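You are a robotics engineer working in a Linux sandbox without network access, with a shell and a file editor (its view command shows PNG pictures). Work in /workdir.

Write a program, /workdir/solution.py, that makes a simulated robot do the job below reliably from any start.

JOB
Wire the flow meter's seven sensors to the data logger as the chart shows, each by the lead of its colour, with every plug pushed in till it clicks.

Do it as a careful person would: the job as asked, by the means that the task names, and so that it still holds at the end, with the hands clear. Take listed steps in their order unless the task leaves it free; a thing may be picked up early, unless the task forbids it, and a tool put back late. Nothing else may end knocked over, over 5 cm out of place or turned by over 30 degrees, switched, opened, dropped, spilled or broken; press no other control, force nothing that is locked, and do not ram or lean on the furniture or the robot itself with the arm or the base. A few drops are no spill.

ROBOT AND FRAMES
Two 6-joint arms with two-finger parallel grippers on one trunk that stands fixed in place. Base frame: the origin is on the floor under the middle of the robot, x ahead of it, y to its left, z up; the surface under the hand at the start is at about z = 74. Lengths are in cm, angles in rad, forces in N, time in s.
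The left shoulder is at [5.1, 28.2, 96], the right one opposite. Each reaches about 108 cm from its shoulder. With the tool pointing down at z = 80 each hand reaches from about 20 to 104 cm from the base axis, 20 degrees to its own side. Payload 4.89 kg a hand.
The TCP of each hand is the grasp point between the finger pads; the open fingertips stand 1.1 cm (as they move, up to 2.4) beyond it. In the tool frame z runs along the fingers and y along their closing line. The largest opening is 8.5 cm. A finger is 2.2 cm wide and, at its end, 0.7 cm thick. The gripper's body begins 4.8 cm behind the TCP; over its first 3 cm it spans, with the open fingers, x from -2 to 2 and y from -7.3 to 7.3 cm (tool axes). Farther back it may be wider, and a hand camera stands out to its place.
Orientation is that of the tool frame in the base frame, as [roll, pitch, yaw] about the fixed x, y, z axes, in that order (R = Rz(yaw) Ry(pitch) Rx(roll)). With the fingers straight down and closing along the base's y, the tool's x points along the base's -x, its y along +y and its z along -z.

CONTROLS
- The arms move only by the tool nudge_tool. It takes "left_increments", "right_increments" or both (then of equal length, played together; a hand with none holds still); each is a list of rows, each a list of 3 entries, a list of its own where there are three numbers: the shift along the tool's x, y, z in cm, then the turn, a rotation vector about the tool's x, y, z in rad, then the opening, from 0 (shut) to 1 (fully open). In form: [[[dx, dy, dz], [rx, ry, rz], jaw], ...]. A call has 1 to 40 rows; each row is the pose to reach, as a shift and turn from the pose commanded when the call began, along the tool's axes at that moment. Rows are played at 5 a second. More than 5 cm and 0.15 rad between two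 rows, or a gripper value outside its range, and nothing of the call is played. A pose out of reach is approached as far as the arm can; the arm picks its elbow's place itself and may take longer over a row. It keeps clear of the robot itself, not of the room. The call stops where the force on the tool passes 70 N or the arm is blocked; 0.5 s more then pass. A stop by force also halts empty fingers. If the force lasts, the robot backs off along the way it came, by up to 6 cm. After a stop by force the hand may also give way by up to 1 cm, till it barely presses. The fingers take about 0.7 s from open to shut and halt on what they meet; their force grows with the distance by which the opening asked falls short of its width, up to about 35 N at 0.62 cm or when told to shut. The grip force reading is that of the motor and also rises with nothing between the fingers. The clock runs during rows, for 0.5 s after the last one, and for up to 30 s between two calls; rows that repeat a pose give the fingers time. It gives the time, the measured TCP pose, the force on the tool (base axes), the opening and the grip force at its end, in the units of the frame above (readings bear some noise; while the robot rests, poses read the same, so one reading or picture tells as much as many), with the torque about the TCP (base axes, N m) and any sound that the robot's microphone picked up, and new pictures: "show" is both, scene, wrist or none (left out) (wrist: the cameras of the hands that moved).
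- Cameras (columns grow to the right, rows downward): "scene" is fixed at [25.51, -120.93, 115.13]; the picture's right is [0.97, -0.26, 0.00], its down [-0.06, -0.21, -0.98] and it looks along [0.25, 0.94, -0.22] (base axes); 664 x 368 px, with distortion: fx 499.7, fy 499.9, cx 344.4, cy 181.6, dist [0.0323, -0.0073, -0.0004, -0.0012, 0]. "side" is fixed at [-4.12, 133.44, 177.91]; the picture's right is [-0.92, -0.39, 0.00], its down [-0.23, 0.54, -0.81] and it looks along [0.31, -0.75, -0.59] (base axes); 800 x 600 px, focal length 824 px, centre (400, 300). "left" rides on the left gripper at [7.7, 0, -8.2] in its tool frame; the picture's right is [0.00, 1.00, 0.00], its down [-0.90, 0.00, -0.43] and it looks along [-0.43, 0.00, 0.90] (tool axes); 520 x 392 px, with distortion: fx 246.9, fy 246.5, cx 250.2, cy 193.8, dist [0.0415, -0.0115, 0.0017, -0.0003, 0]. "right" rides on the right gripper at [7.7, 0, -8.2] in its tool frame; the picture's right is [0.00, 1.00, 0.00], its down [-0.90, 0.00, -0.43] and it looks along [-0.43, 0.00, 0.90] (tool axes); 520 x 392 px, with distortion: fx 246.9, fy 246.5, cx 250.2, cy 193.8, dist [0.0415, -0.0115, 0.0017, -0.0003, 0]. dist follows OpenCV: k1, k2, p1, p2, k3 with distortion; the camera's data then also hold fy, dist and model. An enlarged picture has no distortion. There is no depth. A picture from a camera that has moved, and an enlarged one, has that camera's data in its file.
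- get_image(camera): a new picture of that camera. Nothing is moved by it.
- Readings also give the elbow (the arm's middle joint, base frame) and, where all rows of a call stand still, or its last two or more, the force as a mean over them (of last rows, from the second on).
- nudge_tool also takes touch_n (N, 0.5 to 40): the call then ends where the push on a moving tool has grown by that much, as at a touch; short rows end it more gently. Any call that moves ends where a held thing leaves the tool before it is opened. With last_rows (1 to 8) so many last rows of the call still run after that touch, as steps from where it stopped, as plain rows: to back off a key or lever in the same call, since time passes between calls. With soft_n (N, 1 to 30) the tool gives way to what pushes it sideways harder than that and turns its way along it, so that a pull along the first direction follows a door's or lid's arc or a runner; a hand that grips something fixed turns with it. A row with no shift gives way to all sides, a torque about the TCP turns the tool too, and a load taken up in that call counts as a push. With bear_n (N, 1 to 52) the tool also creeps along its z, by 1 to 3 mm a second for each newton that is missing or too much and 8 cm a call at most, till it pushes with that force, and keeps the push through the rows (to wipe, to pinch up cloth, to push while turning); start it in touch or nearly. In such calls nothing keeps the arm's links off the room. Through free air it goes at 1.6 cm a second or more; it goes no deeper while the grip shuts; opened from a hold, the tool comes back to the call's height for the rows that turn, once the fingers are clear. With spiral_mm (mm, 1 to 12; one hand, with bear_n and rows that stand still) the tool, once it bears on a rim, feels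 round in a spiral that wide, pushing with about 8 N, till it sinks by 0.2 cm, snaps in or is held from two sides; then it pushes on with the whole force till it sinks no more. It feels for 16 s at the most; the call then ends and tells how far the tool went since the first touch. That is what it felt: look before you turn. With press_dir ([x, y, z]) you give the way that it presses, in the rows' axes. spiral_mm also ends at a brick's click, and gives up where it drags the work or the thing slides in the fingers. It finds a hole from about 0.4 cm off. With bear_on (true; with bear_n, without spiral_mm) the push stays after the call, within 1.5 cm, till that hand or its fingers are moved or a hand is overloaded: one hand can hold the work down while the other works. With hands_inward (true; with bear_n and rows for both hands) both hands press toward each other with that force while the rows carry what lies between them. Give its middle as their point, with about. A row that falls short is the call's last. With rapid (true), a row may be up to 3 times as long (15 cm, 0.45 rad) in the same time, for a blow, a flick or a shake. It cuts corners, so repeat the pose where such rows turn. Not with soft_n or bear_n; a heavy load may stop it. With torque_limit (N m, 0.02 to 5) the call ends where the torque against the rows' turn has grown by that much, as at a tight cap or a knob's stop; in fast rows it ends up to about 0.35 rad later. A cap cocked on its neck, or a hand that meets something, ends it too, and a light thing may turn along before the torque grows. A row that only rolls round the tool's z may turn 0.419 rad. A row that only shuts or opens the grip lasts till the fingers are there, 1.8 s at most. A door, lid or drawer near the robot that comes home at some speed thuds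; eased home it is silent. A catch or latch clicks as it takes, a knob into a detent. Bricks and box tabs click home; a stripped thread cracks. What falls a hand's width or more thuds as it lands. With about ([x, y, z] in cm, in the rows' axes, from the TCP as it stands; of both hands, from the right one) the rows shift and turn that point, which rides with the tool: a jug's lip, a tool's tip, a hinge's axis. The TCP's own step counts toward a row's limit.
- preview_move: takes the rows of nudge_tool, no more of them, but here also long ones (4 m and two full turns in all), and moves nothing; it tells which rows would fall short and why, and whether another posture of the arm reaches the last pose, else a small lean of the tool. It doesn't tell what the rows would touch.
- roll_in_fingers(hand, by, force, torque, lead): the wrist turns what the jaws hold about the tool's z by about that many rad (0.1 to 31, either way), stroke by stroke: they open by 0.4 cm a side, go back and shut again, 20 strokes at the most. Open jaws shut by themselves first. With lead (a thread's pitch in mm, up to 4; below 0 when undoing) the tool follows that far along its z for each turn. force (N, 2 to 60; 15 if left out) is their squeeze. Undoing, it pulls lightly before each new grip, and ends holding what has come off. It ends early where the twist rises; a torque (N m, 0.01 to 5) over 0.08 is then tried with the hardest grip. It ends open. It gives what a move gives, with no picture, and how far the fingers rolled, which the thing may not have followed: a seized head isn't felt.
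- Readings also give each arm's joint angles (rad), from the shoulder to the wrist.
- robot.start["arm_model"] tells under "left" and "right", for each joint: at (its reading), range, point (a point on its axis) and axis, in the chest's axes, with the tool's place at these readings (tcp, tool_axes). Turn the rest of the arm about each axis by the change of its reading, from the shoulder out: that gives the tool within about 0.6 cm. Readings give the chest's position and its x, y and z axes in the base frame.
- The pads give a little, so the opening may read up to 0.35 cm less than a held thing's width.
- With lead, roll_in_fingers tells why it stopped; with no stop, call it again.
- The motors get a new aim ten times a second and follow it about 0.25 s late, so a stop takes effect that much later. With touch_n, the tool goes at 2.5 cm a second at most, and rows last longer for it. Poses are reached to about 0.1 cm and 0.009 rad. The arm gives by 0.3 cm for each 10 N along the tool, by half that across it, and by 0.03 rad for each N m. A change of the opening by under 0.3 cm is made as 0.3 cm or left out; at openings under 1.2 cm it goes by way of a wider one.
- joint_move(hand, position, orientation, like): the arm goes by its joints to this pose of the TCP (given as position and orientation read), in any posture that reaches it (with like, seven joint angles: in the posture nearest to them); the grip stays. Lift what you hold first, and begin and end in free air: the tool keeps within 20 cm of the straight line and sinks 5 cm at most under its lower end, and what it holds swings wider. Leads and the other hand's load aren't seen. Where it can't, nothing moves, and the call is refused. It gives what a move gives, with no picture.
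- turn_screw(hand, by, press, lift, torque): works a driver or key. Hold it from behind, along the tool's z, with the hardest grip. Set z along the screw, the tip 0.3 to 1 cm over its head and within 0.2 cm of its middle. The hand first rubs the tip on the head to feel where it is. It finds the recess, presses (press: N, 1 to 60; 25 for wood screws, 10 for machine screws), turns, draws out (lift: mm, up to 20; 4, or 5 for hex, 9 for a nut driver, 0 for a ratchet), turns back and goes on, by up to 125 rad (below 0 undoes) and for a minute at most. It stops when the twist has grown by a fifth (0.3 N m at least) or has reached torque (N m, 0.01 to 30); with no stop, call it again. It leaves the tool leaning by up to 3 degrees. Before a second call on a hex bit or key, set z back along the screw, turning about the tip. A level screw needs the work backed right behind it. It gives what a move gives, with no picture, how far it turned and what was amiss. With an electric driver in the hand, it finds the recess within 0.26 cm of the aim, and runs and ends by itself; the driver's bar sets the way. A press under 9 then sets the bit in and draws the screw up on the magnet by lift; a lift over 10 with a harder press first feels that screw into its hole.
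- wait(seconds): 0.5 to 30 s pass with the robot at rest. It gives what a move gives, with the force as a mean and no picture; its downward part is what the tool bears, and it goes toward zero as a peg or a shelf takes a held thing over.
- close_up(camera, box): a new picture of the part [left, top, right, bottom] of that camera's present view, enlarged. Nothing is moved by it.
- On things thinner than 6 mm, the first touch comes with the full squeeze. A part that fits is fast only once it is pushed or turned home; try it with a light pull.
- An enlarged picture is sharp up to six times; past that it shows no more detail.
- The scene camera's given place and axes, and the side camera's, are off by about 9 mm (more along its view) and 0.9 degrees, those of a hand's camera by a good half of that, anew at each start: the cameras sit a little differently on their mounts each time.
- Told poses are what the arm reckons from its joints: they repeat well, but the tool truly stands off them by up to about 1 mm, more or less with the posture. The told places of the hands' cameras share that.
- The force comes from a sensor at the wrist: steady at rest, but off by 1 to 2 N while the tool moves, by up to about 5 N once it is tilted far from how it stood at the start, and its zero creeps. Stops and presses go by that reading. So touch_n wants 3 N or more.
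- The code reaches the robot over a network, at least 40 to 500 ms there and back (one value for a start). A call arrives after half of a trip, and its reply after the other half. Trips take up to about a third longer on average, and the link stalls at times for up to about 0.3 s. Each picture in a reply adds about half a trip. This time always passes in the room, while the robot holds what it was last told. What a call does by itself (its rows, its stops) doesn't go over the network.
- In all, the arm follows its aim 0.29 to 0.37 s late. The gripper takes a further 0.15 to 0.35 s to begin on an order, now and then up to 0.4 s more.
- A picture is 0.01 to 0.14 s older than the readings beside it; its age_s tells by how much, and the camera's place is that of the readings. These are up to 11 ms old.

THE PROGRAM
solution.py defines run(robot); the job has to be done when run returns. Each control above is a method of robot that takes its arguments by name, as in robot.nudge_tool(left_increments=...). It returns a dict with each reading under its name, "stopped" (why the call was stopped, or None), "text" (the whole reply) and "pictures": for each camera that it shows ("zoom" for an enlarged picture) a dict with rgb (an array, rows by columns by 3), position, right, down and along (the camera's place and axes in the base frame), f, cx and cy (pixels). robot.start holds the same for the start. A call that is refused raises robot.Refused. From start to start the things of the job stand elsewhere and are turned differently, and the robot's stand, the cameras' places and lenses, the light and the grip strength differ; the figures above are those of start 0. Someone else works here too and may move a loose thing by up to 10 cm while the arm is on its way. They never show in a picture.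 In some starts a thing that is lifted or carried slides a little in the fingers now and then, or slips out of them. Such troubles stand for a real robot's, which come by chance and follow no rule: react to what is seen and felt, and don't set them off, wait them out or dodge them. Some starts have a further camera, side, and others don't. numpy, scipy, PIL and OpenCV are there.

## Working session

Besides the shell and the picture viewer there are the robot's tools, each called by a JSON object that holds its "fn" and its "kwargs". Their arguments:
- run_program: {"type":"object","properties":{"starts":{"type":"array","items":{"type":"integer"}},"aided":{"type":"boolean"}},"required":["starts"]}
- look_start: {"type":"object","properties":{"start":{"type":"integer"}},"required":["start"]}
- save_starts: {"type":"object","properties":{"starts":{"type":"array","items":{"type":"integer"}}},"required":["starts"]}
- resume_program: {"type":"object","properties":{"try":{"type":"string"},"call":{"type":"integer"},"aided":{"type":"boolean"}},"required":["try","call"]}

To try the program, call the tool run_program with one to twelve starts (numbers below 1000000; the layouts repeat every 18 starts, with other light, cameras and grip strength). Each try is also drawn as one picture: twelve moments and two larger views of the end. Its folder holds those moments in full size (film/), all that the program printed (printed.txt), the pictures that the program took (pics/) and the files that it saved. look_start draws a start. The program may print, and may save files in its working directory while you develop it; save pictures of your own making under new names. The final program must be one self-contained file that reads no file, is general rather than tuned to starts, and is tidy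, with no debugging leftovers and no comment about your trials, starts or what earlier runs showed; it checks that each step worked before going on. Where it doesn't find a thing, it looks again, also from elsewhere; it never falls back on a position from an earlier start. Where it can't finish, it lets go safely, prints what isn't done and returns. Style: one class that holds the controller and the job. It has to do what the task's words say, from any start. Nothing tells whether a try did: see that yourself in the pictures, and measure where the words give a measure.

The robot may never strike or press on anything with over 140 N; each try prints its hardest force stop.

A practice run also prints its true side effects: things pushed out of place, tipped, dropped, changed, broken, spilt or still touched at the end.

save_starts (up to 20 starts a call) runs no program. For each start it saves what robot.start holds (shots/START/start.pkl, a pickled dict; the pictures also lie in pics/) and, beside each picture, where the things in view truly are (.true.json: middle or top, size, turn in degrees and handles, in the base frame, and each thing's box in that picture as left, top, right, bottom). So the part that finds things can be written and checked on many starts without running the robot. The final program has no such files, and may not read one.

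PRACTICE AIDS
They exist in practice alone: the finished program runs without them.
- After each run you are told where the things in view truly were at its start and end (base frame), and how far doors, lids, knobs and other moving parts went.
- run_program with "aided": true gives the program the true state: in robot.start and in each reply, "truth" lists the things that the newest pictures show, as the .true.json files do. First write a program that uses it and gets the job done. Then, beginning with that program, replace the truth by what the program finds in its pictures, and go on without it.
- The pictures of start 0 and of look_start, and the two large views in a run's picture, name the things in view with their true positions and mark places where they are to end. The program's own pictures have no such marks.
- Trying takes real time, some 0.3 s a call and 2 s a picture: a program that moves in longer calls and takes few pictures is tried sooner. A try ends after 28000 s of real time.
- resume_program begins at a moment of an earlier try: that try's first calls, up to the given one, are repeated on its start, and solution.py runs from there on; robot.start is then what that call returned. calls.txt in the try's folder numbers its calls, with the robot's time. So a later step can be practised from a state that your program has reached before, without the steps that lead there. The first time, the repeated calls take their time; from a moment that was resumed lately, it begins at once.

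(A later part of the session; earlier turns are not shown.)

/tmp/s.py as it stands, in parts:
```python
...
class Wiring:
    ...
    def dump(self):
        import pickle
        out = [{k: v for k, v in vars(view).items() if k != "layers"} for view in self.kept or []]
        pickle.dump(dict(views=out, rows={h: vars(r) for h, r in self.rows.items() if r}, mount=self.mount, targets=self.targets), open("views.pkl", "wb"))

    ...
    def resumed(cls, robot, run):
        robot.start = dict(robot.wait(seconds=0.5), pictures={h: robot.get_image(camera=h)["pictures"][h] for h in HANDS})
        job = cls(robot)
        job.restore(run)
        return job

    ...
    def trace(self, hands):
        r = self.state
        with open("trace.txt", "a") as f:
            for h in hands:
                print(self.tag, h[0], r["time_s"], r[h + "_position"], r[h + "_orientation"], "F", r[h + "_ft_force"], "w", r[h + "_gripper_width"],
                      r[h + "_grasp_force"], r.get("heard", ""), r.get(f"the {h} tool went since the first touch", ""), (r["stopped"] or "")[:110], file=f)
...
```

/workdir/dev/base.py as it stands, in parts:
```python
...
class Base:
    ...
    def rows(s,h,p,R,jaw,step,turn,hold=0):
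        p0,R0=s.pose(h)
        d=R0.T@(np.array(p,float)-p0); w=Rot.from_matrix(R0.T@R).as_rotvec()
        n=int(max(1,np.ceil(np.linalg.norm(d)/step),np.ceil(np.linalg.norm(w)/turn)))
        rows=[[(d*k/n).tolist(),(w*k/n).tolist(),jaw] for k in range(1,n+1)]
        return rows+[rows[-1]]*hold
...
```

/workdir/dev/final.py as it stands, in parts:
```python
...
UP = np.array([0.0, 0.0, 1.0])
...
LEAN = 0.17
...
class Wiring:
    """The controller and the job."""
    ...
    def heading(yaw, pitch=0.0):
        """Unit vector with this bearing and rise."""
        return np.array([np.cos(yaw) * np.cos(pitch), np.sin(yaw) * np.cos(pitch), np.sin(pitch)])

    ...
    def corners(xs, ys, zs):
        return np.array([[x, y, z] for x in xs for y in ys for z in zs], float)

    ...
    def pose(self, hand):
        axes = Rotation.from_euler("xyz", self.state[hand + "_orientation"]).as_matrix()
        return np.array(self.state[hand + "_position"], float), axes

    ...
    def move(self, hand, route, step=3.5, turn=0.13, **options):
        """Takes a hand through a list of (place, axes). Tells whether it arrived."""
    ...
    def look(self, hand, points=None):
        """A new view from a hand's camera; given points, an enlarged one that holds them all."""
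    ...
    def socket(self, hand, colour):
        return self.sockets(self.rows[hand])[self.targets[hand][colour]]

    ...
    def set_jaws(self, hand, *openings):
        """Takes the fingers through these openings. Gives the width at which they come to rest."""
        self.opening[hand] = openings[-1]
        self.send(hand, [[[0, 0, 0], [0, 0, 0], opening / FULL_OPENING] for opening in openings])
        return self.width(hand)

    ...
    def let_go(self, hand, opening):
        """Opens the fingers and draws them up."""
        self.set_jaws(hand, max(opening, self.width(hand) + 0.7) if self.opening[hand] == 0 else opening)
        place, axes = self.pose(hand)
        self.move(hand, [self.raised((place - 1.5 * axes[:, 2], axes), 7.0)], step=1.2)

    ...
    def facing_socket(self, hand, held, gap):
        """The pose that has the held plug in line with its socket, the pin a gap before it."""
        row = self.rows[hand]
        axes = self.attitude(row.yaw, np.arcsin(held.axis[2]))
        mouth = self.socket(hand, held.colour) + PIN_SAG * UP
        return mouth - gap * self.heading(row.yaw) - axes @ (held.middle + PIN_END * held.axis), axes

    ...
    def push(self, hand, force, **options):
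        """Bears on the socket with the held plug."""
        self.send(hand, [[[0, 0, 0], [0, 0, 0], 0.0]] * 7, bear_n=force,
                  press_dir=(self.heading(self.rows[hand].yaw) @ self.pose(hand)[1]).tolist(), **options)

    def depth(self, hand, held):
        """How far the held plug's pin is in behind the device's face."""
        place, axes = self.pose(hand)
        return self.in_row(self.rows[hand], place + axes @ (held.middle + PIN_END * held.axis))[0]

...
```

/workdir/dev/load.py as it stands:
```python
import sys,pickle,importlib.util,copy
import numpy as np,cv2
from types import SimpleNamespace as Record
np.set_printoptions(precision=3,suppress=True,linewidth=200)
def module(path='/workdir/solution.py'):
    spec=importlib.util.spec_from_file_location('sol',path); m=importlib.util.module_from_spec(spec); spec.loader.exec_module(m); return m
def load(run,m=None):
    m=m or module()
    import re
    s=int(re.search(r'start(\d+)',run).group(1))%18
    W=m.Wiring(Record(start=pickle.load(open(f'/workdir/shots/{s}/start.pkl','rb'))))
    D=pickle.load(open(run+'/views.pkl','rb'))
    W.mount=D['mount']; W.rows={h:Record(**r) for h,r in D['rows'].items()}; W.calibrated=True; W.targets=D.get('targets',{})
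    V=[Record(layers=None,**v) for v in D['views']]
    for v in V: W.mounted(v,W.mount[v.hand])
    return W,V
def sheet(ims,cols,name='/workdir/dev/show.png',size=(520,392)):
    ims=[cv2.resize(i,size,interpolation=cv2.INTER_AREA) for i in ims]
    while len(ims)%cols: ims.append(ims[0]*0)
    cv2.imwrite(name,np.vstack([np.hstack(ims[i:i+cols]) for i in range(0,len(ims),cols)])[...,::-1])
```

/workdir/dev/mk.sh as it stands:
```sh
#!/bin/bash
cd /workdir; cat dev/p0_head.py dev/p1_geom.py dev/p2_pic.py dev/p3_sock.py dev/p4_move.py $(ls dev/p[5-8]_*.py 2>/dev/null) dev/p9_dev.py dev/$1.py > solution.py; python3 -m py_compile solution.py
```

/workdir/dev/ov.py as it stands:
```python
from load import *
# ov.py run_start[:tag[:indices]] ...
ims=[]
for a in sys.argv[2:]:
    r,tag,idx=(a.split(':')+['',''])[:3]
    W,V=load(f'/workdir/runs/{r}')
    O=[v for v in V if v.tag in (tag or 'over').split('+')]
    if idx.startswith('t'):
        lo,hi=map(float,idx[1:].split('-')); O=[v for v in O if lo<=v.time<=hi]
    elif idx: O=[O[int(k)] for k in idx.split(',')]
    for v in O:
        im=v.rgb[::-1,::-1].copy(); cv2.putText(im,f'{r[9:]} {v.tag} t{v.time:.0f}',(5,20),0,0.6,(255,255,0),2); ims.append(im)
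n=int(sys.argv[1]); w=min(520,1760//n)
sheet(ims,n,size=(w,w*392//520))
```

```bash
cd /workdir; awk '{t=($1=="#")?$2:$3; if (t>=800 && t<=1010) print}' runs/042_start123/trace.txt | cut -c1-230
```

```text
push r 800.5 [71.11, -31.42, 79.51] [3.135, 0.136, 3.141] F [-25.1, 0.6, 2.7] w 1.4 17.5   
push r 802.7 [71.07, -31.42, 79.48] [3.135, 0.152, 3.14] F [-5.3, 2.1, -3.3] w 1.4 17.7   
push r 804.6 [71.08, -31.42, 79.49] [3.135, 0.152, 3.14] F [-0.7, -0.2, -0.1] w 2.31 0.0   
push r 806.3 [70.97, -31.4, 83.62] [3.139, 0.16, -3.141] F [-0.4, -0.3, -0.7] w 2.31 0.0   
over r 809.4 [64.09, -37.41, 94.95] [3.14, -0.098, 3.137] F [-1.0, 0.5, 0.2] w 8.53 0.1   
# 809.4 plugs right [('p', [-16.8, -22.1], -1.6), ('g', [-14.9, -16.0], -1.5)]
hover r 815.0 [57.53, -45.02, 82.48] [3.14, 0.169, 1.632] F [-0.8, 0.2, -0.5] w 2.16 0.1   
# 815.0 take green [] 1.55 ('full', 0.98, 0.0, 2.2)
pick r 819.7 [57.63, -45.03, 76.63] [3.142, 0.169, 1.616] F [-0.5, 0.5, -0.4] w 2.16 0.0   
pick r 821.8 [57.62, -45.02, 76.63] [3.142, 0.169, 1.616] F [-0.3, 0.5, -0.4] w 1.4 17.2   
pick r 823.4 [57.65, -45.06, 77.88] [3.142, 0.169, 1.616] F [-0.9, 0.7, -0.7] w 1.4 17.9   
pick r 824.5 [57.65, -45.06, 77.87] [3.142, 0.169, 1.616] F [-1.0, 0.3, -0.7] w 1.4 17.5   
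carry r 833.4 [66.9, -38.35, 84.1] [-3.14, 0.17, 2.426] F [-0.7, -0.4, -0.2] w 1.4 17.5   
carry r 837.1 [68.0, -35.28, 79.52] [-3.142, 0.169, 3.14] F [-0.5, -0.3, -1.1] w 1.4 17.5   
# 837.1 held green [-0.13  0.    1.93] [-0.99  0.    0.17] -> [-0.15  0.05  1.89] [-0.99 -0.02  0.17] 0.87
push r 839.1 [68.77, -35.23, 79.62] [-3.142, 0.169, 3.14] F [-0.8, -0.4, -0.6] w 1.4 17.8   
push r 841.4 [69.56, -35.25, 79.58] [-3.136, 0.166, 3.14] F [1.5, -1.7, -1.1] w 1.4 18.0   stopped in row 8 (right hand): the force on the tool changed by as much as was asked; the commanded pose now l
push r 843.7 [69.9, -35.25, 79.49] [-3.136, 0.148, 3.138] F [-17.8, -3.0, 2.0] w 1.4 17.3   
# 843.7 pushed green 20 0.03 0.33 False
push r 846.0 [70.86, -35.28, 79.33] [-3.134, 0.141, 3.138] F [-19.6, -4.4, -0.8] w 1.4 18.0   
# 846.0 pushed green 32 0.03 1.28 False
push r 848.2 [71.19, -35.27, 79.35] [-3.136, 0.115, 3.14] F [-43.5, -6.6, 2.4] w 1.4 18.0   
# 848.2 pushed green 45 0.03 1.56 False
push r 850.5 [71.09, -35.25, 79.28] [-3.136, 0.154, -3.141] F [-7.2, -3.9, -3.5] w 1.4 17.5   
miss r 853.9 [68.19, -35.15, 79.74] [3.138, 0.18, 3.14] F [-0.4, -0.1, -0.2] w 1.4 17.4   
# 853.9 held green [-0.15  0.05  1.89] [-0.99 -0.02  0.17] -> [0.87 0.07 1.71] [-1.   -0.02  0.09] 0.81
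# 853.9 no room
shift r 857.4 [67.18, -35.18, 78.92] [-3.14, 0.169, 3.123] F [-0.3, -0.1, -0.4] w 1.4 17.1   
shift r 859.7 [67.2, -35.2, 77.14] [-3.14, 0.169, 3.123] F [-0.6, 0.2, -0.2] w 1.4 17.5   
shift r 861.1 [67.2, -35.2, 77.14] [-3.14, 0.169, 3.123] F [-0.6, 0.4, 0.1] w 2.21 0.2   
shift r 863.2 [66.95, -35.18, 83.42] [-3.14, 0.169, 3.123] F [-0.6, -0.2, -0.9] w 2.21 0.1   
over r 866.1 [64.02, -37.37, 94.99] [3.138, -0.098, 3.138] F [-1.1, 0.8, -0.6] w 8.53 0.1   
# 866.1 plugs right [('p', [-16.8, -21.9], -1.5), ('g', [-5.7, -6.2], -0.1)]
hover r 870.0 [66.43, -35.52, 82.37] [-3.14, 0.171, 3.047] F [-0.6, 0.5, 0.4] w 2.21 0.0   
# 870.0 take green [] 1.48 ('full', 1.19, 0.0, 2.2)
pick r 874.7 [66.44, -35.51, 76.74] [-3.14, 0.169, 3.056] F [-0.9, 0.5, -0.2] w 2.21 0.0   
pick r 876.5 [66.44, -35.51, 76.73] [-3.14, 0.171, 3.056] F [-0.9, 0.4, 0.2] w 1.4 17.9   
pick r 878.2 [66.42, -35.52, 77.9] [-3.14, 0.171, 3.056] F [-0.2, 0.3, -0.2] w 1.4 17.7   
pick r 879.3 [66.41, -35.52, 77.9] [-3.14, 0.171, 3.056] F [0.1, -0.1, -0.3] w 1.4 17.9   
carry r 884.3 [68.09, -35.22, 79.74] [-3.14, 0.169, 3.14] F [-0.3, -0.2, -0.3] w 1.4 17.6   
# 884.3 held green [-0.06  0.    2.02] [-0.99  0.    0.17] -> [0.05 0.07 1.98] [-0.99 -0.01  0.17] 0.9
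push r 886.4 [69.06, -35.34, 79.66] [3.136, 0.171, 3.14] F [-0.9, 0.3, -0.6] w 1.4 17.9   
push r 888.6 [69.73, -35.28, 79.64] [-3.14, 0.169, 3.14] F [0.5, 0.6, -1.4] w 1.4 18.1   stopped in row 8 (right hand): the force on the tool changed by as much as was asked; the commanded pose now l
push r 890.9 [70.12, -35.26, 79.61] [-3.138, 0.15, 3.138] F [-19.5, -1.5, 2.7] w 1.4 18.2   
# 890.9 pushed green 20 0.02 0.38 False
push r 893.2 [70.88, -35.27, 79.43] [-3.138, 0.143, 3.14] F [-21.5, -1.3, 0.4] w 1.4 18.6   
# 893.2 pushed green 32 0.02 1.12 False
push r 895.5 [71.16, -35.28, 79.48] [-3.14, 0.12, -3.141] F [-45.7, -2.1, 4.6] w 1.4 18.1   
# 895.5 pushed green 45 0.02 1.35 False
push r 897.7 [71.08, -35.28, 79.43] [-3.14, 0.157, -3.141] F [-5.5, -0.2, -3.1] w 1.4 18.4   
miss r 900.9 [68.37, -35.25, 79.85] [3.14, 0.182, 3.14] F [-0.3, 0.5, -0.3] w 1.4 17.8   
# 900.9 held green [0.05 0.07 1.98] [-0.99 -0.01  0.17] -> [0.92 0.09 1.84] [-0.99 -0.    0.12] 0.82
shift r 904.9 [66.25, -35.25, 78.88] [-3.138, 0.169, 3.14] F [0.3, -0.1, -0.3] w 1.4 18.1   
shift r 906.9 [66.2, -35.23, 77.17] [-3.138, 0.169, 3.14] F [-0.4, -0.3, -0.7] w 1.4 18.2   
shift r 908.4 [66.19, -35.22, 77.16] [-3.138, 0.169, 3.14] F [-0.6, -0.2, -0.5] w 2.21 0.0   
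shift r 910.5 [65.93, -35.33, 83.39] [-3.138, 0.169, 3.14] F [-0.9, -0.1, -0.7] w 2.21 0.0   
over r 913.4 [64.03, -37.35, 95.06] [3.135, -0.098, 3.14] F [-0.4, 0.6, 0.2] w 8.53 0.0   
# 913.4 plugs right [('p', [-16.8, -21.9], -1.5), ('g', [-6.8, -6.3], -0.1)]
hover r 917.3 [65.36, -35.69, 82.42] [-3.138, 0.16, 3.091] F [-0.1, 0.0, -0.5] w 2.16 0.1   
# 917.3 take green [] 1.49 ('full', 1.19, 0.0, 2.2)
pick r 922.0 [65.36, -35.59, 76.64] [3.141, 0.178, 3.08] F [0.3, 0.0, -0.4] w 2.16 0.1   
pick r 924.1 [65.36, -35.59, 76.64] [3.141, 0.178, 3.08] F [0.1, -0.3, -0.2] w 1.4 17.5   
pick r 925.8 [65.45, -35.61, 77.82] [3.141, 0.178, 3.08] F [-0.6, -0.2, -1.2] w 1.4 17.7   
pick r 926.8 [65.44, -35.61, 77.81] [3.141, 0.178, 3.08] F [-0.7, 0.3, -1.1] w 1.4 17.7   
carry r 934.3 [68.06, -35.23, 79.65] [-3.141, 0.178, 3.136] F [-0.1, 0.3, -0.5] w 1.4 17.7   
# 934.3 held green [-0.08  0.    1.93] [-0.98  0.    0.18] -> [-0.01  0.1   1.93] [-0.98 -0.    0.18] 0.91
push r 936.4 [68.94, -35.33, 79.54] [-3.14, 0.178, -3.138] F [-0.5, 0.4, -0.4] w 1.4 17.5   
push r 938.7 [69.69, -35.29, 79.56] [-3.14, 0.178, -3.138] F [0.0, 0.4, -1.8] w 1.4 18.0   stopped in row 8 (right hand): the force on the tool changed by as much as was asked; the commanded pose now l
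push r 940.9 [70.02, -35.29, 79.56] [3.142, 0.162, -3.138] F [-18.7, 0.7, 2.9] w 1.4 17.3   
# 940.9 pushed green 20 0.05 0.35 False
push r 943.2 [70.8, -35.31, 79.39] [-3.14, 0.154, -3.138] F [-21.4, -1.2, -0.5] w 1.4 17.8   
# 943.2 pushed green 32 0.05 1.11 False
push r 945.5 [71.12, -35.3, 79.42] [3.142, 0.131, -3.14] F [-44.6, -1.1, 2.5] w 1.4 18.7   
# 945.5 pushed green 45 0.05 1.39 False
push r 947.7 [71.06, -35.32, 79.38] [3.139, 0.168, 3.142] F [-5.0, 0.5, -3.5] w 1.4 18.3   
miss r 950.9 [68.32, -35.31, 79.78] [-3.136, 0.192, -3.14] F [0.6, 0.3, -0.6] w 1.4 17.5   
# 950.9 held green [-0.01  0.1   1.93] [-0.98 -0.    0.18] -> [0.91 0.12 1.78] [-0.99  0.    0.1 ] 0.82
shift r 955.1 [65.15, -35.36, 78.91] [3.135, 0.171, 3.141] F [0.0, 0.3, -0.9] w 1.4 17.4   
shift r 957.1 [65.17, -35.36, 77.13] [3.137, 0.169, 3.142] F [-0.3, 0.2, 0.3] w 1.4 17.4   
shift r 959.3 [65.17, -35.36, 77.13] [3.136, 0.171, 3.141] F [-0.4, 0.2, 0.0] w 2.21 0.0   
shift r 961.4 [64.95, -35.34, 83.44] [3.136, 0.171, 3.141] F [0.1, 0.7, -0.7] w 2.21 0.1   
over r 964.5 [64.02, -37.31, 95.04] [3.14, -0.099, 3.135] F [-1.0, 1.1, 0.2] w 8.53 0.0   
# 964.5 plugs right [('p', [-16.8, -21.7], -1.5), ('g', [-7.9, -6.4], -0.1)]
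hover r 968.5 [64.26, -35.89, 82.37] [-3.14, 0.168, 3.089] F [0.0, 0.4, 0.1] w 2.16 0.0   
# 968.5 take green [] 1.49 ('full', 1.31, 0.0, 2.2)
pick r 973.2 [64.35, -35.72, 76.67] [-3.14, 0.168, 3.089] F [0.0, 0.2, 0.4] w 2.16 0.0   
pick r 975.3 [64.34, -35.71, 76.67] [-3.14, 0.168, 3.08] F [0.1, 0.2, -0.2] w 1.4 18.3   
pick r 977.0 [64.32, -35.69, 77.87] [-3.14, 0.17, 3.08] F [-0.2, 0.4, -0.9] w 1.4 18.2   
pick r 978.0 [64.31, -35.69, 77.87] [-3.14, 0.168, 3.08] F [-0.3, 0.4, -0.8] w 1.4 18.0   
carry r 985.7 [68.11, -35.28, 79.69] [3.14, 0.169, -3.138] F [-0.1, 0.4, -0.7] w 1.4 18.0   
# 985.7 held green [-0.1   0.    1.96] [-0.99  0.    0.17] -> [-0.07  0.07  1.97] [-0.99 -0.01  0.17] 0.91
push r 987.6 [68.87, -35.29, 79.54] [3.14, 0.168, -3.138] F [0.0, 0.1, -0.2] w 1.4 17.6   
push r 989.9 [69.69, -35.29, 79.59] [3.14, 0.169, 3.136] F [0.5, 0.2, -1.9] w 1.4 18.0   stopped in row 8 (right hand): the force on the tool changed by as much as was asked; the commanded pose now l
push r 992.2 [70.05, -35.26, 79.54] [-3.14, 0.154, 3.135] F [-19.5, -1.8, 1.9] w 1.4 17.5   
# 992.2 pushed green 20 0.1 0.43 False
push r 994.5 [70.85, -35.28, 79.37] [-3.14, 0.145, 3.136] F [-20.7, -1.0, -0.1] w 1.4 18.3   
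# 994.5 pushed green 32 0.1 1.22 False
push r 996.7 [71.14, -35.28, 79.44] [-3.141, 0.122, 3.14] F [-44.2, -1.8, 5.6] w 1.4 18.4   
# 996.7 pushed green 45 0.1 1.46 False
push r 999.0 [71.08, -35.26, 79.36] [-3.14, 0.16, 3.14] F [-2.4, -1.4, -3.5] w 1.4 18.3   
miss r 1002.4 [68.27, -35.31, 79.86] [-3.14, 0.169, 3.136] F [-0.1, 0.3, -0.7] w 1.4 17.6   
# 1002.4 held green [-0.07  0.07  1.97] [-0.99 -0.01  0.17] -> [0.87 0.1  1.79] [-0.99 -0.    0.13] 0.82
# 1002.4 no room
shift r 1007.1 [64.17, -35.26, 78.87] [-3.14, 0.169, 3.136] F [0.1, 0.2, -0.7] w 1.4 17.8   
shift r 1009.2 [64.14, -35.26, 77.13] [3.139, 0.176, 3.137] F [-0.4, 1.1, -0.8] w 1.4 17.6   
```

```bash
cd /workdir; grep -E "pushed|# .* held" runs/042_start123/trace.txt | cut -c1-140 | head -80; head -5 runs/042_start123/calls.txt
```

```text
# 66.8 held orange [-0.08  0.    1.95] [-0.99  0.    0.17] -> [-0.08  0.05  2.02] [-0.99  0.01  0.16] 0.93
# 73.5 pushed orange 20 0.1 0.5 False
# 75.8 pushed orange 32 0.1 1.41 False
# 78.1 pushed orange 45 0.1 1.59 False
# 83.7 held orange [-0.08  0.05  2.02] [-0.99  0.01  0.16] -> [0.91 0.06 1.7 ] [-0.99 -0.01  0.1 ] 0.82
# 122.3 held orange [0.01 0.   2.17] [-1.    0.    0.08] -> [0.33 0.05 1.77] [-1.    0.    0.06] 0.84
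# 130.2 pushed orange 20 0.1 0.57 False
# 132.4 pushed orange 32 0.1 1.02 True
# 218.8 held purple [-0.1   0.    1.99] [-0.99  0.    0.17] -> [-0.07  0.07  2.04] [-0.99  0.    0.16] 0.84
# 225.4 pushed purple 20 0.1 0.78 True
# 258.6 held blue [-0.06  0.    2.27] [-0.99  0.    0.17] -> [-0.04  0.09  2.29] [-0.99  0.02  0.16] 0.93
# 265.5 pushed blue 20 0.1 0.92 True
# 306.1 held white [-0.01  0.    2.15] [-1.    0.    0.08] -> [0.29 0.09 2.08] [-1.   -0.    0.09] 0.78
# 312.6 pushed white 20 0.1 0.5 False
# 314.9 pushed white 32 0.1 1.22 False
# 317.1 pushed white 45 0.1 1.23 False
# 322.5 held white [0.29 0.09 2.08] [-1.   -0.    0.09] -> [1.01 0.06 2.02] [-1.   -0.    0.03] 0.76
# 353.8 held white [-0.02  0.    2.05] [-0.99  0.    0.17] -> [0.59 0.05 1.72] [-0.95 -0.    0.3 ] 0.82
# 384.9 held white [-0.09  0.    2.04] [-0.99  0.    0.17] -> [0.22 0.05 1.97] [-0.99 -0.    0.17] 0.78
# 391.5 pushed white 20 0.1 0.35 False
# 393.8 pushed white 32 0.1 1.01 True
# 432.9 held green [-0.08  0.    1.97] [-0.99  0.    0.17] -> [-0.07  0.05  2.  ] [-0.99  0.    0.16] 0.89
# 439.7 pushed green 20 0.1 0.88 True
# 476.3 held yellow [-0.09  0.    2.01] [-0.99  0.    0.17] -> [-0.07  0.03  2.02] [-0.99  0.    0.16] 0.93
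# 483.0 pushed yellow 20 0.1 0.82 True
# 523.1 held red [-0.06  0.    2.01] [-0.99  0.    0.17] -> [-0.06  0.06  1.98] [-0.99  0.01  0.16] 0.93
# 529.9 pushed red 20 0.1 0.82 True
# 603.5 held blue [-0.06  0.    1.97] [-0.99  0.    0.17] -> [-0.14  0.08  2.01] [-0.99 -0.01  0.16] 0.89
# 610.0 pushed blue 20 0.06 0.75 True
# 654.0 held red [-0.03  0.    2.2 ] [-1.    0.    0.08] -> [-0.08  0.07  2.18] [-0.99 -0.01  0.1 ] 0.93
# 660.5 pushed red 20 0.1 0.84 True
# 699.2 held white [0.02 0.   2.22] [-1.    0.    0.08] -> [-0.12  0.08  2.23] [-1.   -0.01  0.08] 0.82
# 705.8 pushed white 20 0.1 0.87 True
# 743.8 held yellow [-0.07  0.    2.  ] [-0.98  0.    0.17] -> [-0.15  0.08  2.05] [-0.99 -0.01  0.17] 0.91
# 750.4 pushed yellow 20 0.1 0.82 True
# 791.4 held orange [-0.08  0.    1.93] [-0.99  0.    0.17] -> [-0.15  0.13  2.01] [-0.99 -0.01  0.16] 0.94
# 798.2 pushed orange 20 0.1 0.88 True
# 837.1 held green [-0.13  0.    1.93] [-0.99  0.    0.17] -> [-0.15  0.05  1.89] [-0.99 -0.02  0.17] 0.87
# 843.7 pushed green 20 0.03 0.33 False
# 846.0 pushed green 32 0.03 1.28 False
# 848.2 pushed green 45 0.03 1.56 False
# 853.9 held green [-0.15  0.05  1.89] [-0.99 -0.02  0.17] -> [0.87 0.07 1.71] [-1.   -0.02  0.09] 0.81
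# 884.3 held green [-0.06  0.    2.02] [-0.99  0.    0.17] -> [0.05 0.07 1.98] [-0.99 -0.01  0.17] 0.9
# 890.9 pushed green 20 0.02 0.38 False
# 893.2 pushed green 32 0.02 1.12 False
# 895.5 pushed green 45 0.02 1.35 False
# 900.9 held green [0.05 0.07 1.98] [-0.99 -0.01  0.17] -> [0.92 0.09 1.84] [-0.99 -0.    0.12] 0.82
# 934.3 held green [-0.08  0.    1.93] [-0.98  0.    0.18] -> [-0.01  0.1   1.93] [-0.98 -0.    0.18] 0.91
# 940.9 pushed green 20 0.05 0.35 False
# 943.2 pushed green 32 0.05 1.11 False
# 945.5 pushed green 45 0.05 1.39 False
# 950.9 held green [-0.01  0.1   1.93] [-0.98 -0.    0.18] -> [0.91 0.12 1.78] [-0.99  0.    0.1 ] 0.82
# 985.7 held green [-0.1   0.    1.96] [-0.99  0.    0.17] -> [-0.07  0.07  1.97] [-0.99 -0.01  0.17] 0.91
# 992.2 pushed green 20 0.1 0.43 False
# 994.5 pushed green 32 0.1 1.22 False
# 996.7 pushed green 45 0.1 1.46 False
# 1002.4 held green [-0.07  0.07  1.97] [-0.99 -0.01  0.17] -> [0.87 0.1  1.79] [-0.99 -0.    0.13] 0.82
# 1037.1 held green [-0.02  0.    2.  ] [-0.99  0.    0.17] -> [-0.02  0.07  2.03] [-0.99 -0.    0.16] 0.9
# 1043.8 pushed green 20 0.1 0.46 False
# 1046.1 pushed green 32 0.1 1.26 False
# 1048.3 pushed green 45 0.1 1.42 False
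# 1053.8 held green [-0.02  0.07  2.03] [-0.99 -0.    0.16] -> [0.95 0.07 1.86] [-0.99 -0.01  0.12] 0.82
# 1087.8 held green [0.04 0.   1.96] [-0.99  0.    0.17] -> [0.11 0.07 2.01] [-0.99 -0.01  0.17] 0.89
# 1094.4 pushed green 20 0.03 0.33 False
# 1096.7 pushed green 32 0.03 1.12 False
# 1099.0 pushed green 45 0.03 1.31 False
# 1104.4 held green [0.11 0.07 2.01] [-0.99 -0.01  0.17] -> [0.89 0.09 1.86] [-0.99 -0.    0.13] 0.82
# 1169.1 held purple [-0.09  0.    2.  ] [-0.99  0.    0.17] -> [-0.18  0.05  2.01] [-0.99 -0.01  0.17] 0.86
# 1175.7 pushed purple 20 0.08 0.41 False
# 1177.9 pushed purple 32 0.08 1.19 False
# 1180.2 pushed purple 45 0.08 1.59 False
# 1185.8 held purple [-0.18  0.05  2.01] [-0.99 -0.01  0.17] -> [0.64 0.09 1.83] [-0.98 -0.    0.21] 0.85
# 1217.0 held purple [-0.05  0.    1.97] [-0.98  0.    0.17] -> [-0.08  0.07  1.96] [-0.99 -0.    0.17] 0.91
# 1223.7 pushed purple 20 0.1 0.43 False
# 1226.0 pushed purple 32 0.1 1.27 False
# 1228.3 pushed purple 45 0.1 1.48 False
# 1233.7 held purple [-0.08  0.07  1.96] [-0.99 -0.    0.17] -> [0.87 0.09 1.79] [-0.99  0.    0.1 ] 0.8
# 1267.0 held purple [-0.    0.    1.92] [-0.99  0.    0.17] -> [0.08 0.1  1.91] [-0.99  0.    0.17] 0.89
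# 1273.5 pushed purple 20 0.06 0.35 False
# 1275.8 pushed purple 32 0.06 1.14 False
1 5.7 s nudge_tool
2 7.8 s nudge_tool
3 8.0 s get_image
4 10.0 s nudge_tool
5 10.2 s get_image
```

```bash
cd /workdir; grep -nE " (83[7-9]|84[0-9]|85[0-3])\.[0-9] s" runs/042_start123/calls.txt; for r in runs/0[12]*_start* runs/042*; do [ -f $r/trace.txt ] && python3 - $r <<'E'
import sys,re,numpy as np
t=open(sys.argv[1]+"/trace.txt").read()
g=[float(m) for m in re.findall(r"^push .* w 1\.\d+ ([\d.]+)",t,re.M)]
p=re.findall(r"pushed \w+ (\d+) \S+ (\S+) (\w+)",t)
if p and len(p)>10: print(sys.argv[1][5:], "grip",np.median(g), "clicks@20",sum(a=="20" and c=="True" for a,b,c in p),"@32",sum(a=="32" and c=="True" for a,b,c in p),"@45",sum(a=="45" and c=="True" for a,b,c in p),"fail45",sum(a=="45" and c=="False" for a,b,c in p))
E
done | tail -50
```

```text
335:335 837.1 s nudge_tool
336:336 837.3 s close_up
337:337 839.1 s nudge_tool
338:338 841.4 s nudge_tool
339:339 843.7 s nudge_tool
340:340 846.0 s nudge_tool
341:341 848.2 s nudge_tool
342:342 850.5 s nudge_tool
343:343 850.7 s close_up
344:344 853.9 s nudge_tool
016_start52 grip 39.8 clicks@20 10 @32 4 @45 0 fail45 0
016_start53 grip 42.9 clicks@20 9 @32 5 @45 0 fail45 0
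017_start54 grip 32.8 clicks@20 9 @32 5 @45 0 fail45 0
017_start56 grip 32.9 clicks@20 7 @32 7 @45 0 fail45 0
017_start57 grip 40.7 clicks@20 6 @32 8 @45 0 fail45 0
017_start59 grip 31.85 clicks@20 6 @32 8 @45 0 fail45 0
017_start60 grip 32.7 clicks@20 7 @32 7 @45 0 fail45 0
017_start62 grip 39.9 clicks@20 7 @32 7 @45 0 fail45 0
017_start64 grip 39.8 clicks@20 4 @32 10 @45 0 fail45 0
017_start66 grip 36.8 clicks@20 8 @32 6 @45 0 fail45 0
017_start69 grip 26.8 clicks@20 4 @32 10 @45 0 fail45 0
017_start70 grip 29.8 clicks@20 8 @32 6 @45 0 fail45 0
017_start71 grip 34.8 clicks@20 11 @32 3 @45 0 fail45 0
018_start68 grip 34.8 clicks@20 9 @32 5 @45 0 fail45 0
018_start72 grip 39.8 clicks@20 12 @32 2 @45 0 fail45 0
018_start73 grip 35.8 clicks@20 7 @32 7 @45 0 fail45 0
018_start74 grip 30.85 clicks@20 9 @32 5 @45 0 fail45 0
018_start75 grip 39.9 clicks@20 8 @32 6 @45 0 fail45 0
018_start76 grip 33.8 clicks@20 12 @32 2 @45 0 fail45 0
018_start77 grip 27.8 clicks@20 13 @32 1 @45 0 fail45 0
018_start78 grip 44.8 clicks@20 8 @32 5 @45 0 fail45 0
018_start79 grip 36.8 clicks@20 9 @32 5 @45 0 fail45 0
018_start80 grip 31.8 clicks@20 7 @32 7 @45 0 fail45 0
018_start81 grip 26.8 clicks@20 8 @32 6 @45 0 fail45 0
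018_start82 grip 32.7 clicks@20 8 @32 6 @45 0 fail45 0
020_start104 grip 29.75 clicks@20 12 @32 2 @45 0 fail45 0
020_start83 grip 26.8 clicks@20 5 @32 9 @45 0 fail45 0
020_start84 grip 33.8 clicks@20 9 @32 5 @45 0 fail45 0
020_start85 grip 25.8 clicks@20 12 @32 2 @45 0 fail45 0
020_start86 grip 29.8 clicks@20 10 @32 4 @45 0 fail45 0
020_start87 grip 27.8 clicks@20 6 @32 8 @45 0 fail45 0
020_start88 grip 30.8 clicks@20 11 @32 3 @45 0 fail45 0
020_start89 grip 40.8 clicks@20 6 @32 8 @45 0 fail45 0
020_start91 grip 31.8 clicks@20 9 @32 5 @45 0 fail45 0
020_start92 grip 28.8 clicks@20 6 @32 8 @45 0 fail45 0
020_start96 grip 25.8 clicks@20 7 @32 7 @45 0 fail45 0
020_start98 grip 33.9 clicks@20 7 @32 7 @45 0 fail45 1
022_start106 grip 34.8 clicks@20 6 @32 8 @45 0 fail45 0
042_start117 grip 20.65 clicks@20 6 @32 8 @45 0 fail45 0
042_start118 grip 33.7 clicks@20 6 @32 8 @45 0 fail45 0
042_start119 grip 33.8 clicks@20 10 @32 4 @45 0 fail45 0
042_start120 grip 35.8 clicks@20 11 @32 3 @45 0 fail45 0
042_start121 grip 36.9 clicks@20 10 @32 4 @45 0 fail45 0
042_start122 grip 40.849999999999994 clicks@20 8 @32 6 @45 0 fail45 0
042_start123 grip 17.9 clicks@20 10 @32 2 @45 0 fail45 17
042_start124 grip 25.8 clicks@20 8 @32 6 @45 0 fail45 0
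042_start125 grip 32.8 clicks@20 8 @32 6 @45 0 fail45 0
042_start126 grip 39.8 clicks@20 9 @32 5 @45 0 fail45 0
042_start127 grip 32.7 clicks@20 7 @32 7 @45 0 fail45 0
042_start128 grip 17.2 clicks@20 5 @32 9 @45 0 fail45 0
```

```bash
cd /workdir/dev; python3 ov.py 2 042_start123:held+miss:t830-860
```

```text
(no output)
```

View /workdir/dev/show.png

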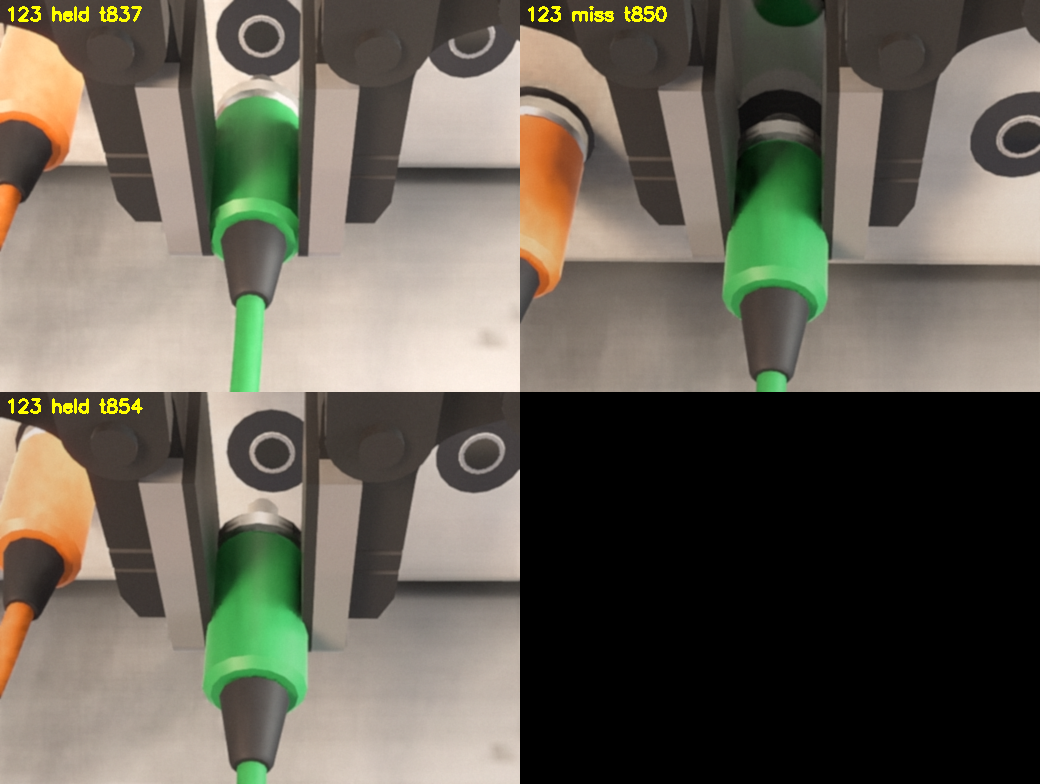

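```bash
cd /workdir/dev; mkdir -p old6; cp p*.py final.py old6/; cat > x9.py <<'E'


def run(robot):
    job = Wiring.resumed(robot, "042_start123")
    hand, colour = "right", "green"
    row = job.rows[hand]
    job.tag = "miss"
    def snap():
        job.look(hand, job.socket(hand, colour) + job.corners((-6, 1), (-2, 2), (-1, 1)))
    try:
        job.opening[hand] = 0.0
        job.push(hand, 4)
        snap()
        job.set_jaws(hand, 1.9, 1.9)
        snap()
        held = Record(colour=colour, middle=np.array([-2.9, 0.0, 2.2]), axis=job.heading(np.pi, LEAN), width=1.0)
        job.move(hand, [job.facing_socket(hand, held, -0.3)], step=0.5, touch_n=6)
        snap()
        print(job.set_jaws(hand, 1.24, 0.9, 0.0))
        snap()
        for f in (20, 32, 45, 4):
            job.push(hand, f)
            print(f, job.depth(hand, held), job.clicks)
            snap()
            if job.clicks: break
        job.push(hand, 4)
        job.let_go(hand, 2.3)
        snap()
    finally:
        job.dump()
        print(open("trace.txt").read())
E
./mk.sh x9; cat p1_geom.py
```

```text
    # ------------------------------------------------------------ geometry

    @staticmethod
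    def heading(yaw, pitch=0.0):
        """Unit vector with this bearing and rise."""
        return np.array([np.cos(yaw) * np.cos(pitch), np.sin(yaw) * np.cos(pitch), np.sin(pitch)])

    @staticmethod
    def bearing_of(vector):
        return np.arctan2(vector[1], vector[0])

    @staticmethod
    def wrap(angle):
        return (angle + np.pi) % (2 * np.pi) - np.pi

    @staticmethod
    def attitude(yaw=0.0, lean=0.0, roll=0.0):
        """Tool axes: fingers down, the camera looking along the bearing yaw, the
        hand leaning back by lean and rolled to the right about that bearing."""
        turn = Rotation.from_euler("ZXY", [yaw, roll, -lean]).as_matrix()
        return turn @ np.diag([-1.0, 1.0, -1.0])

    @staticmethod
    def project(view, points):
        """Pixels of points in a view."""
        local = (np.asarray(points, float) - view.place) @ view.axes
        depth = np.maximum(local[..., 2], 1e-3)
        x, y = local[..., 0] / depth, local[..., 1] / depth
        k1, k2, p1, p2, k3 = view.dist
        r = np.minimum(x * x + y * y, 3.0)
        gain = 1 + r * (k1 + r * (k2 + r * k3))
        u = x * gain + 2 * p1 * x * y + p2 * (r + 2 * x * x)
        v = y * gain + 2 * p2 * x * y + p1 * (r + 2 * y * y)
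        return np.stack([u, v], -1) * view.focal + view.centre

    @staticmethod
    def rays(view, pixels):
        """Lines of sight through pixels of a view."""
        flat = (np.asarray(pixels, float).reshape(-1, 1, 2) - view.centre) / view.focal
        flat = cv2.undistortPoints(flat, np.eye(3), view.dist).reshape(-1, 2)
        return np.column_stack([flat, np.ones(len(flat))]) @ view.axes.T

    def on_plane(self, view, pixels, point, normal=UP):
        """Where the lines of sight through pixels meet a plane."""
        rays = self.rays(view, pixels)
        reach = (point - view.place) @ normal / (rays @ normal)
        return view.place + rays * reach[:, None]

    def sample(self, view, layer, points, outside=0.0):
        """Values of a layer of the view at a two-dimensional array of points."""
        pixels = np.clip(self.project(view, points), -99, 9999).astype(np.float32)
        return cv2.remap(layer, pixels[..., 0], pixels[..., 1], cv2.INTER_LINEAR,
                         borderMode=cv2.BORDER_CONSTANT, borderValue=(outside,) * 4)

    @staticmethod
    def grid(origin, across, down, columns, rows):
        """Points of a plane as an array of rows by columns."""
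        return origin + np.asarray(columns)[None, :, None] * across + np.asarray(rows)[:, None, None] * down

    def level_grid(self, origin, yaw, along, aside):
        """Points of a level plane as an array of rows by columns, the rows running along the bearing yaw."""
        return self.grid(origin, self.heading(yaw), self.heading(yaw + np.pi / 2), along, aside)

    @staticmethod
    def corners(xs, ys, zs):
        return np.array([[x, y, z] for x in xs for y in ys for z in zs], float)

    def paint(self, view, mask, points, value=1):
        """Fills the outline of a convex body in a mask of the view."""
        if ((points - view.place) @ view.axes[:, 2]).min() > 0.2:
            pixels = np.clip(self.project(view, points), -9999, 9999)
            cv2.fillConvexPoly(mask, cv2.convexHull(np.rint(pixels).astype(np.int32)), value)
```

{"fn": "resume_program", "kwargs": {"try": "042_start123", "call": 340}}

```text
start 123: the program ran to its end; ended at 874 s after 23 calls; force stops 0; side effects: none; picture: runs/043_start123/film.png
truly, at the start (base frame, cm): red lead middle [50.9, -14.5, 74.2]; red plug middle [49.9, 17.5, 74.7], turned -178.0 degrees; red plug middle [52.0, -46.4, 74.7], turned 2.0 degrees; yellow lead middle [63.1, -0.2, 74.3]; yellow plug middle [67.5, 31.1, 74.7], turned 174.0 degrees; yellow plug middle [59.1, -31.4, 74.7], turned 4.0 degrees; blue lead middle [69.2, -23.0, 74.2]; blue plug middle [68.5, 9.0, 74.7], turned -179.0 degrees; blue plug middle [69.9, -55.0, 74.7], turned 1.0 degrees; green lead middle [57.4, -14.0, 74.2]; green plug middle [57.4, 18.0, 74.7], turned -180.0 degrees; green plug middle [57.4, -46.0, 74.7], turned 0.0 degrees; white lead middle [66.0, -8.0, 74.2]; white plug middle [65.6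, 24.0, 74.8], turned -179.0 degrees; white plug middle [65.8, -40.0, 74.7], turned 0.0 degrees; purple lead middle [55.1, -7.1, 74.2]
truly, at the end (base frame, cm): red lead middle [57.6, 1.0, 75.4]; red plug middle [71.0, 21.5, 77.6], turned 93.0 degrees; red plug middle [71.0, -19.7, 77.6], turned 92.0 degrees; yellow lead middle [59.0, -4.4, 75.3]; yellow plug middle [71.0, 17.0, 77.6], turned 93.0 degrees; yellow plug middle [71.0, -27.5, 77.6], turned 92.0 degrees; blue lead middle [64.1, -3.1, 75.1]; blue plug middle [71.0, 12.5, 77.6], turned 94.0 degrees; blue plug middle [71.0, -15.8, 77.6], turned 92.0 degrees; green lead middle [58.2, -14.1, 75.3]; green plug middle [71.0, 8.0, 77.6], turned 90.0 degrees; green plug middle [70.4, -35.3, 77.4], turned 101.0 degrees; white lead middle [63.4, -6.5, 75.3]; white plug middle [71.0, 3.6, 77.5], turned -92.0 degrees; white plug middle [71.0, -23.6, 77.6], turned 90.0 degrees; purple lead middle [55.5, -21.4, 74.8]
0.0
20 0.7711012699465659 0
32 0.7901317994670486 0
45 0.7845719989607518 0
4 0.737632758309003 0
miss r 850.1 [70.84, -35.26, 79.31] [-3.136, 0.154, 3.138] F [-5.9, -3.5, -4.7] w 1.4 18.2   
miss r 852.4 [70.84, -35.26, 79.31] [-3.136, 0.152, 3.138] F [-0.6, 0.2, -0.6] w 1.92 0.1   
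miss r 855.2 [67.29, -35.19, 79.56] [3.137, 0.183, -3.136] F [0.5, 0.3, -0.5] w 1.92 0.1   
miss r 857.6 [67.27, -35.18, 79.66] [3.137, 0.183, -3.136] F [-0.4, 0.6, 1.9] w 0.0 23.2   
miss r 860.1 [67.54, -35.19, 79.59] [3.138, 0.164, -3.138] F [-20.3, 0.6, 3.2] w 0.0 18.3   
miss r 862.7 [67.58, -35.19, 79.56] [3.138, 0.152, -3.138] F [-32.9, 0.4, 5.8] w 0.0 18.8   
miss r 865.3 [67.6, -35.15, 79.51] [3.138, 0.138, -3.138] F [-45.8, -0.8, 6.2] w 0.0 18.4   
miss r 867.9 [67.48, -35.19, 79.56] [3.136, 0.18, -3.136] F [-3.1, 0.7, 0.5] w 0.0 22.8   
miss r 870.4 [67.49, -35.19, 79.58] [3.136, 0.176, -3.138] F [-6.8, -0.4, 1.4] w 0.0 19.2   
miss r 872.3 [67.48, -35.19, 79.58] [3.138, 0.176, -3.138] F [-0.3, 0.2, -0.8] w 2.29 0.0   
miss r 874.0 [67.33, -35.23, 83.33] [3.141, 0.184, -3.136] F [-0.6, -0.7, -0.2] w 2.29 0.0
```

```bash
cd /workdir/dev; python3 ov.py 3 043_start123:miss:t0-2000
```

```text
(no output)
```

View /workdir/dev/show.png

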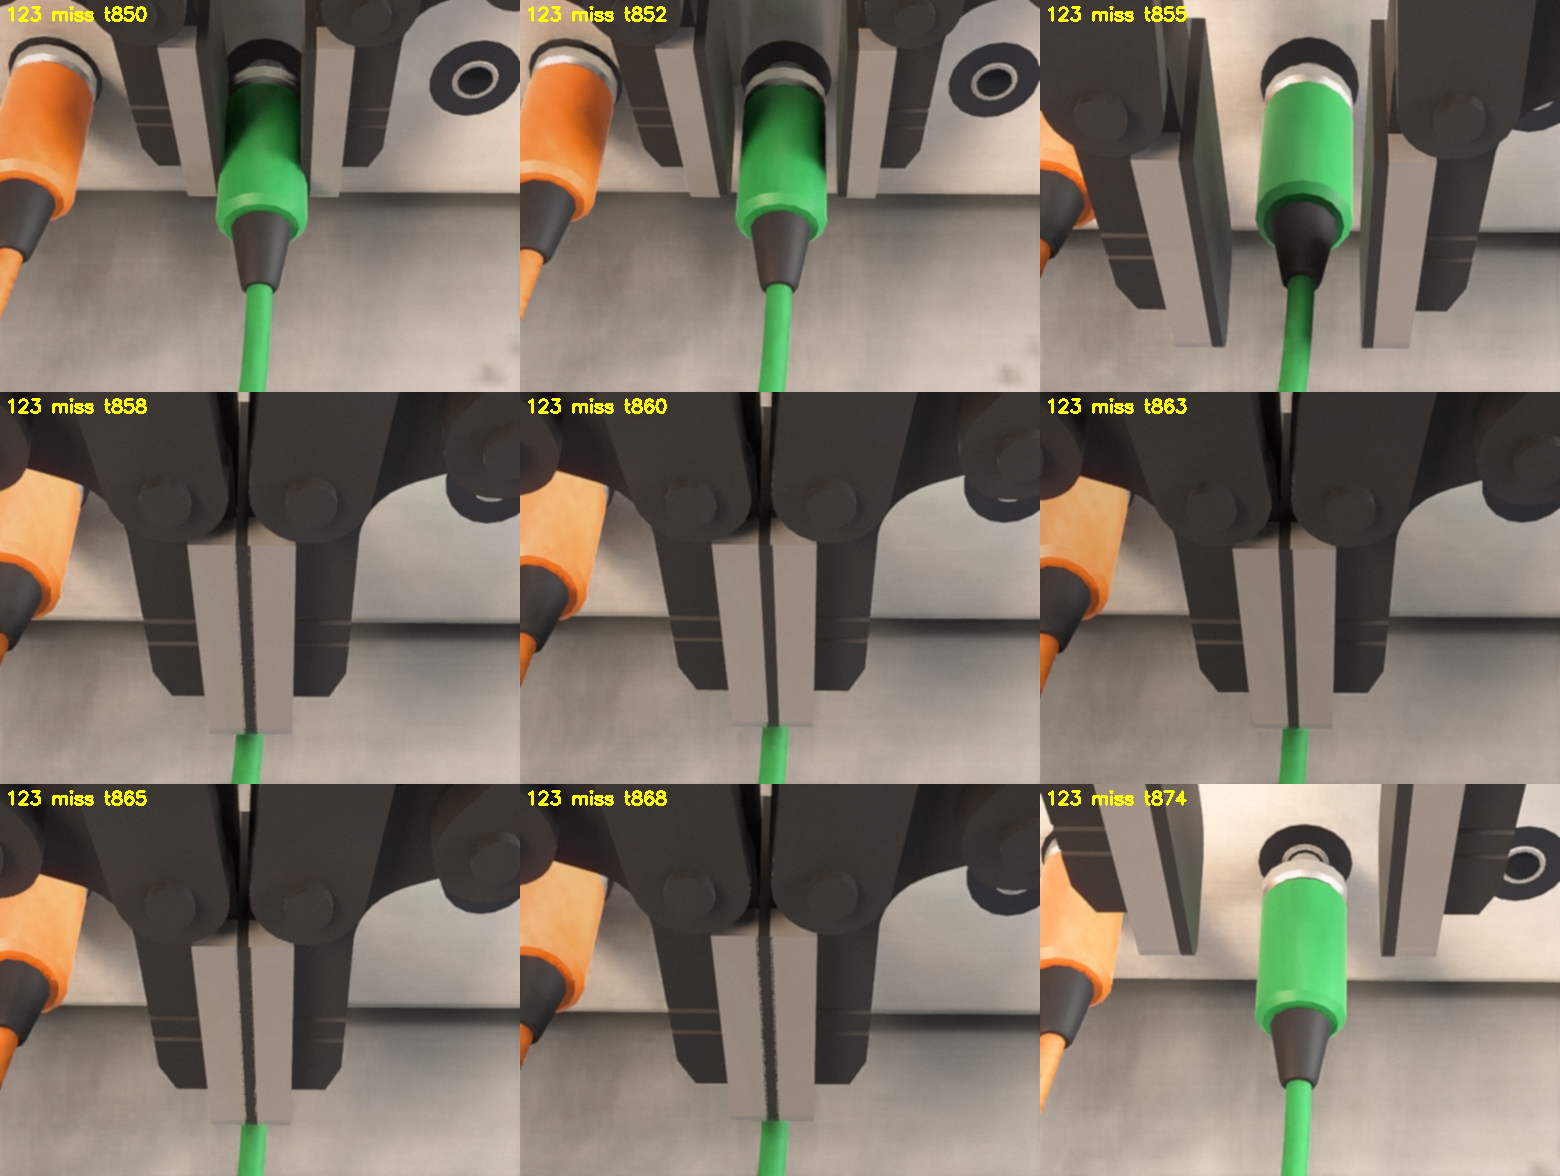

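```bash
cd /workdir/dev; cat > x9.py <<'E'


def run(robot):
    job = Wiring.resumed(robot, "042_start123")
    hand, colour = "right", "green"
    row = job.rows[hand]
    job.tag = "miss"
    def snap():
        job.look(hand, job.socket(hand, colour) + job.corners((-6, 1), (-2, 2), (-1, 1)))
    try:
        job.opening[hand] = 0.0
        job.push(hand, 4)
        job.set_jaws(hand, 2.3)
        held = Record(colour=colour, middle=np.array([-2.7, 0.0, 1.2]), axis=job.heading(np.pi, 0.03), width=1.0)
        job.move(hand, [job.facing_socket(hand, held, -0.25)], step=0.5, touch_n=6)
        snap()
        print(job.set_jaws(hand, 1.56, 1.24, 0.9, 0.0))
        snap()
        place, axes = job.pose(hand)
        job.move(hand, [(place + 0.35 * UP, axes)], step=0.2, touch_n=8)
        snap()
        for f in (20, 32, 45, 4):
            job.push(hand, f)
            print(f, job.depth(hand, held), job.clicks)
            snap()
            if job.clicks: break
        job.push(hand, 4)
        job.let_go(hand, 2.3)
        snap()
    finally:
        job.dump()
        print(open("trace.txt").read())
E
./mk.sh x9
```

```text
(no output)
```

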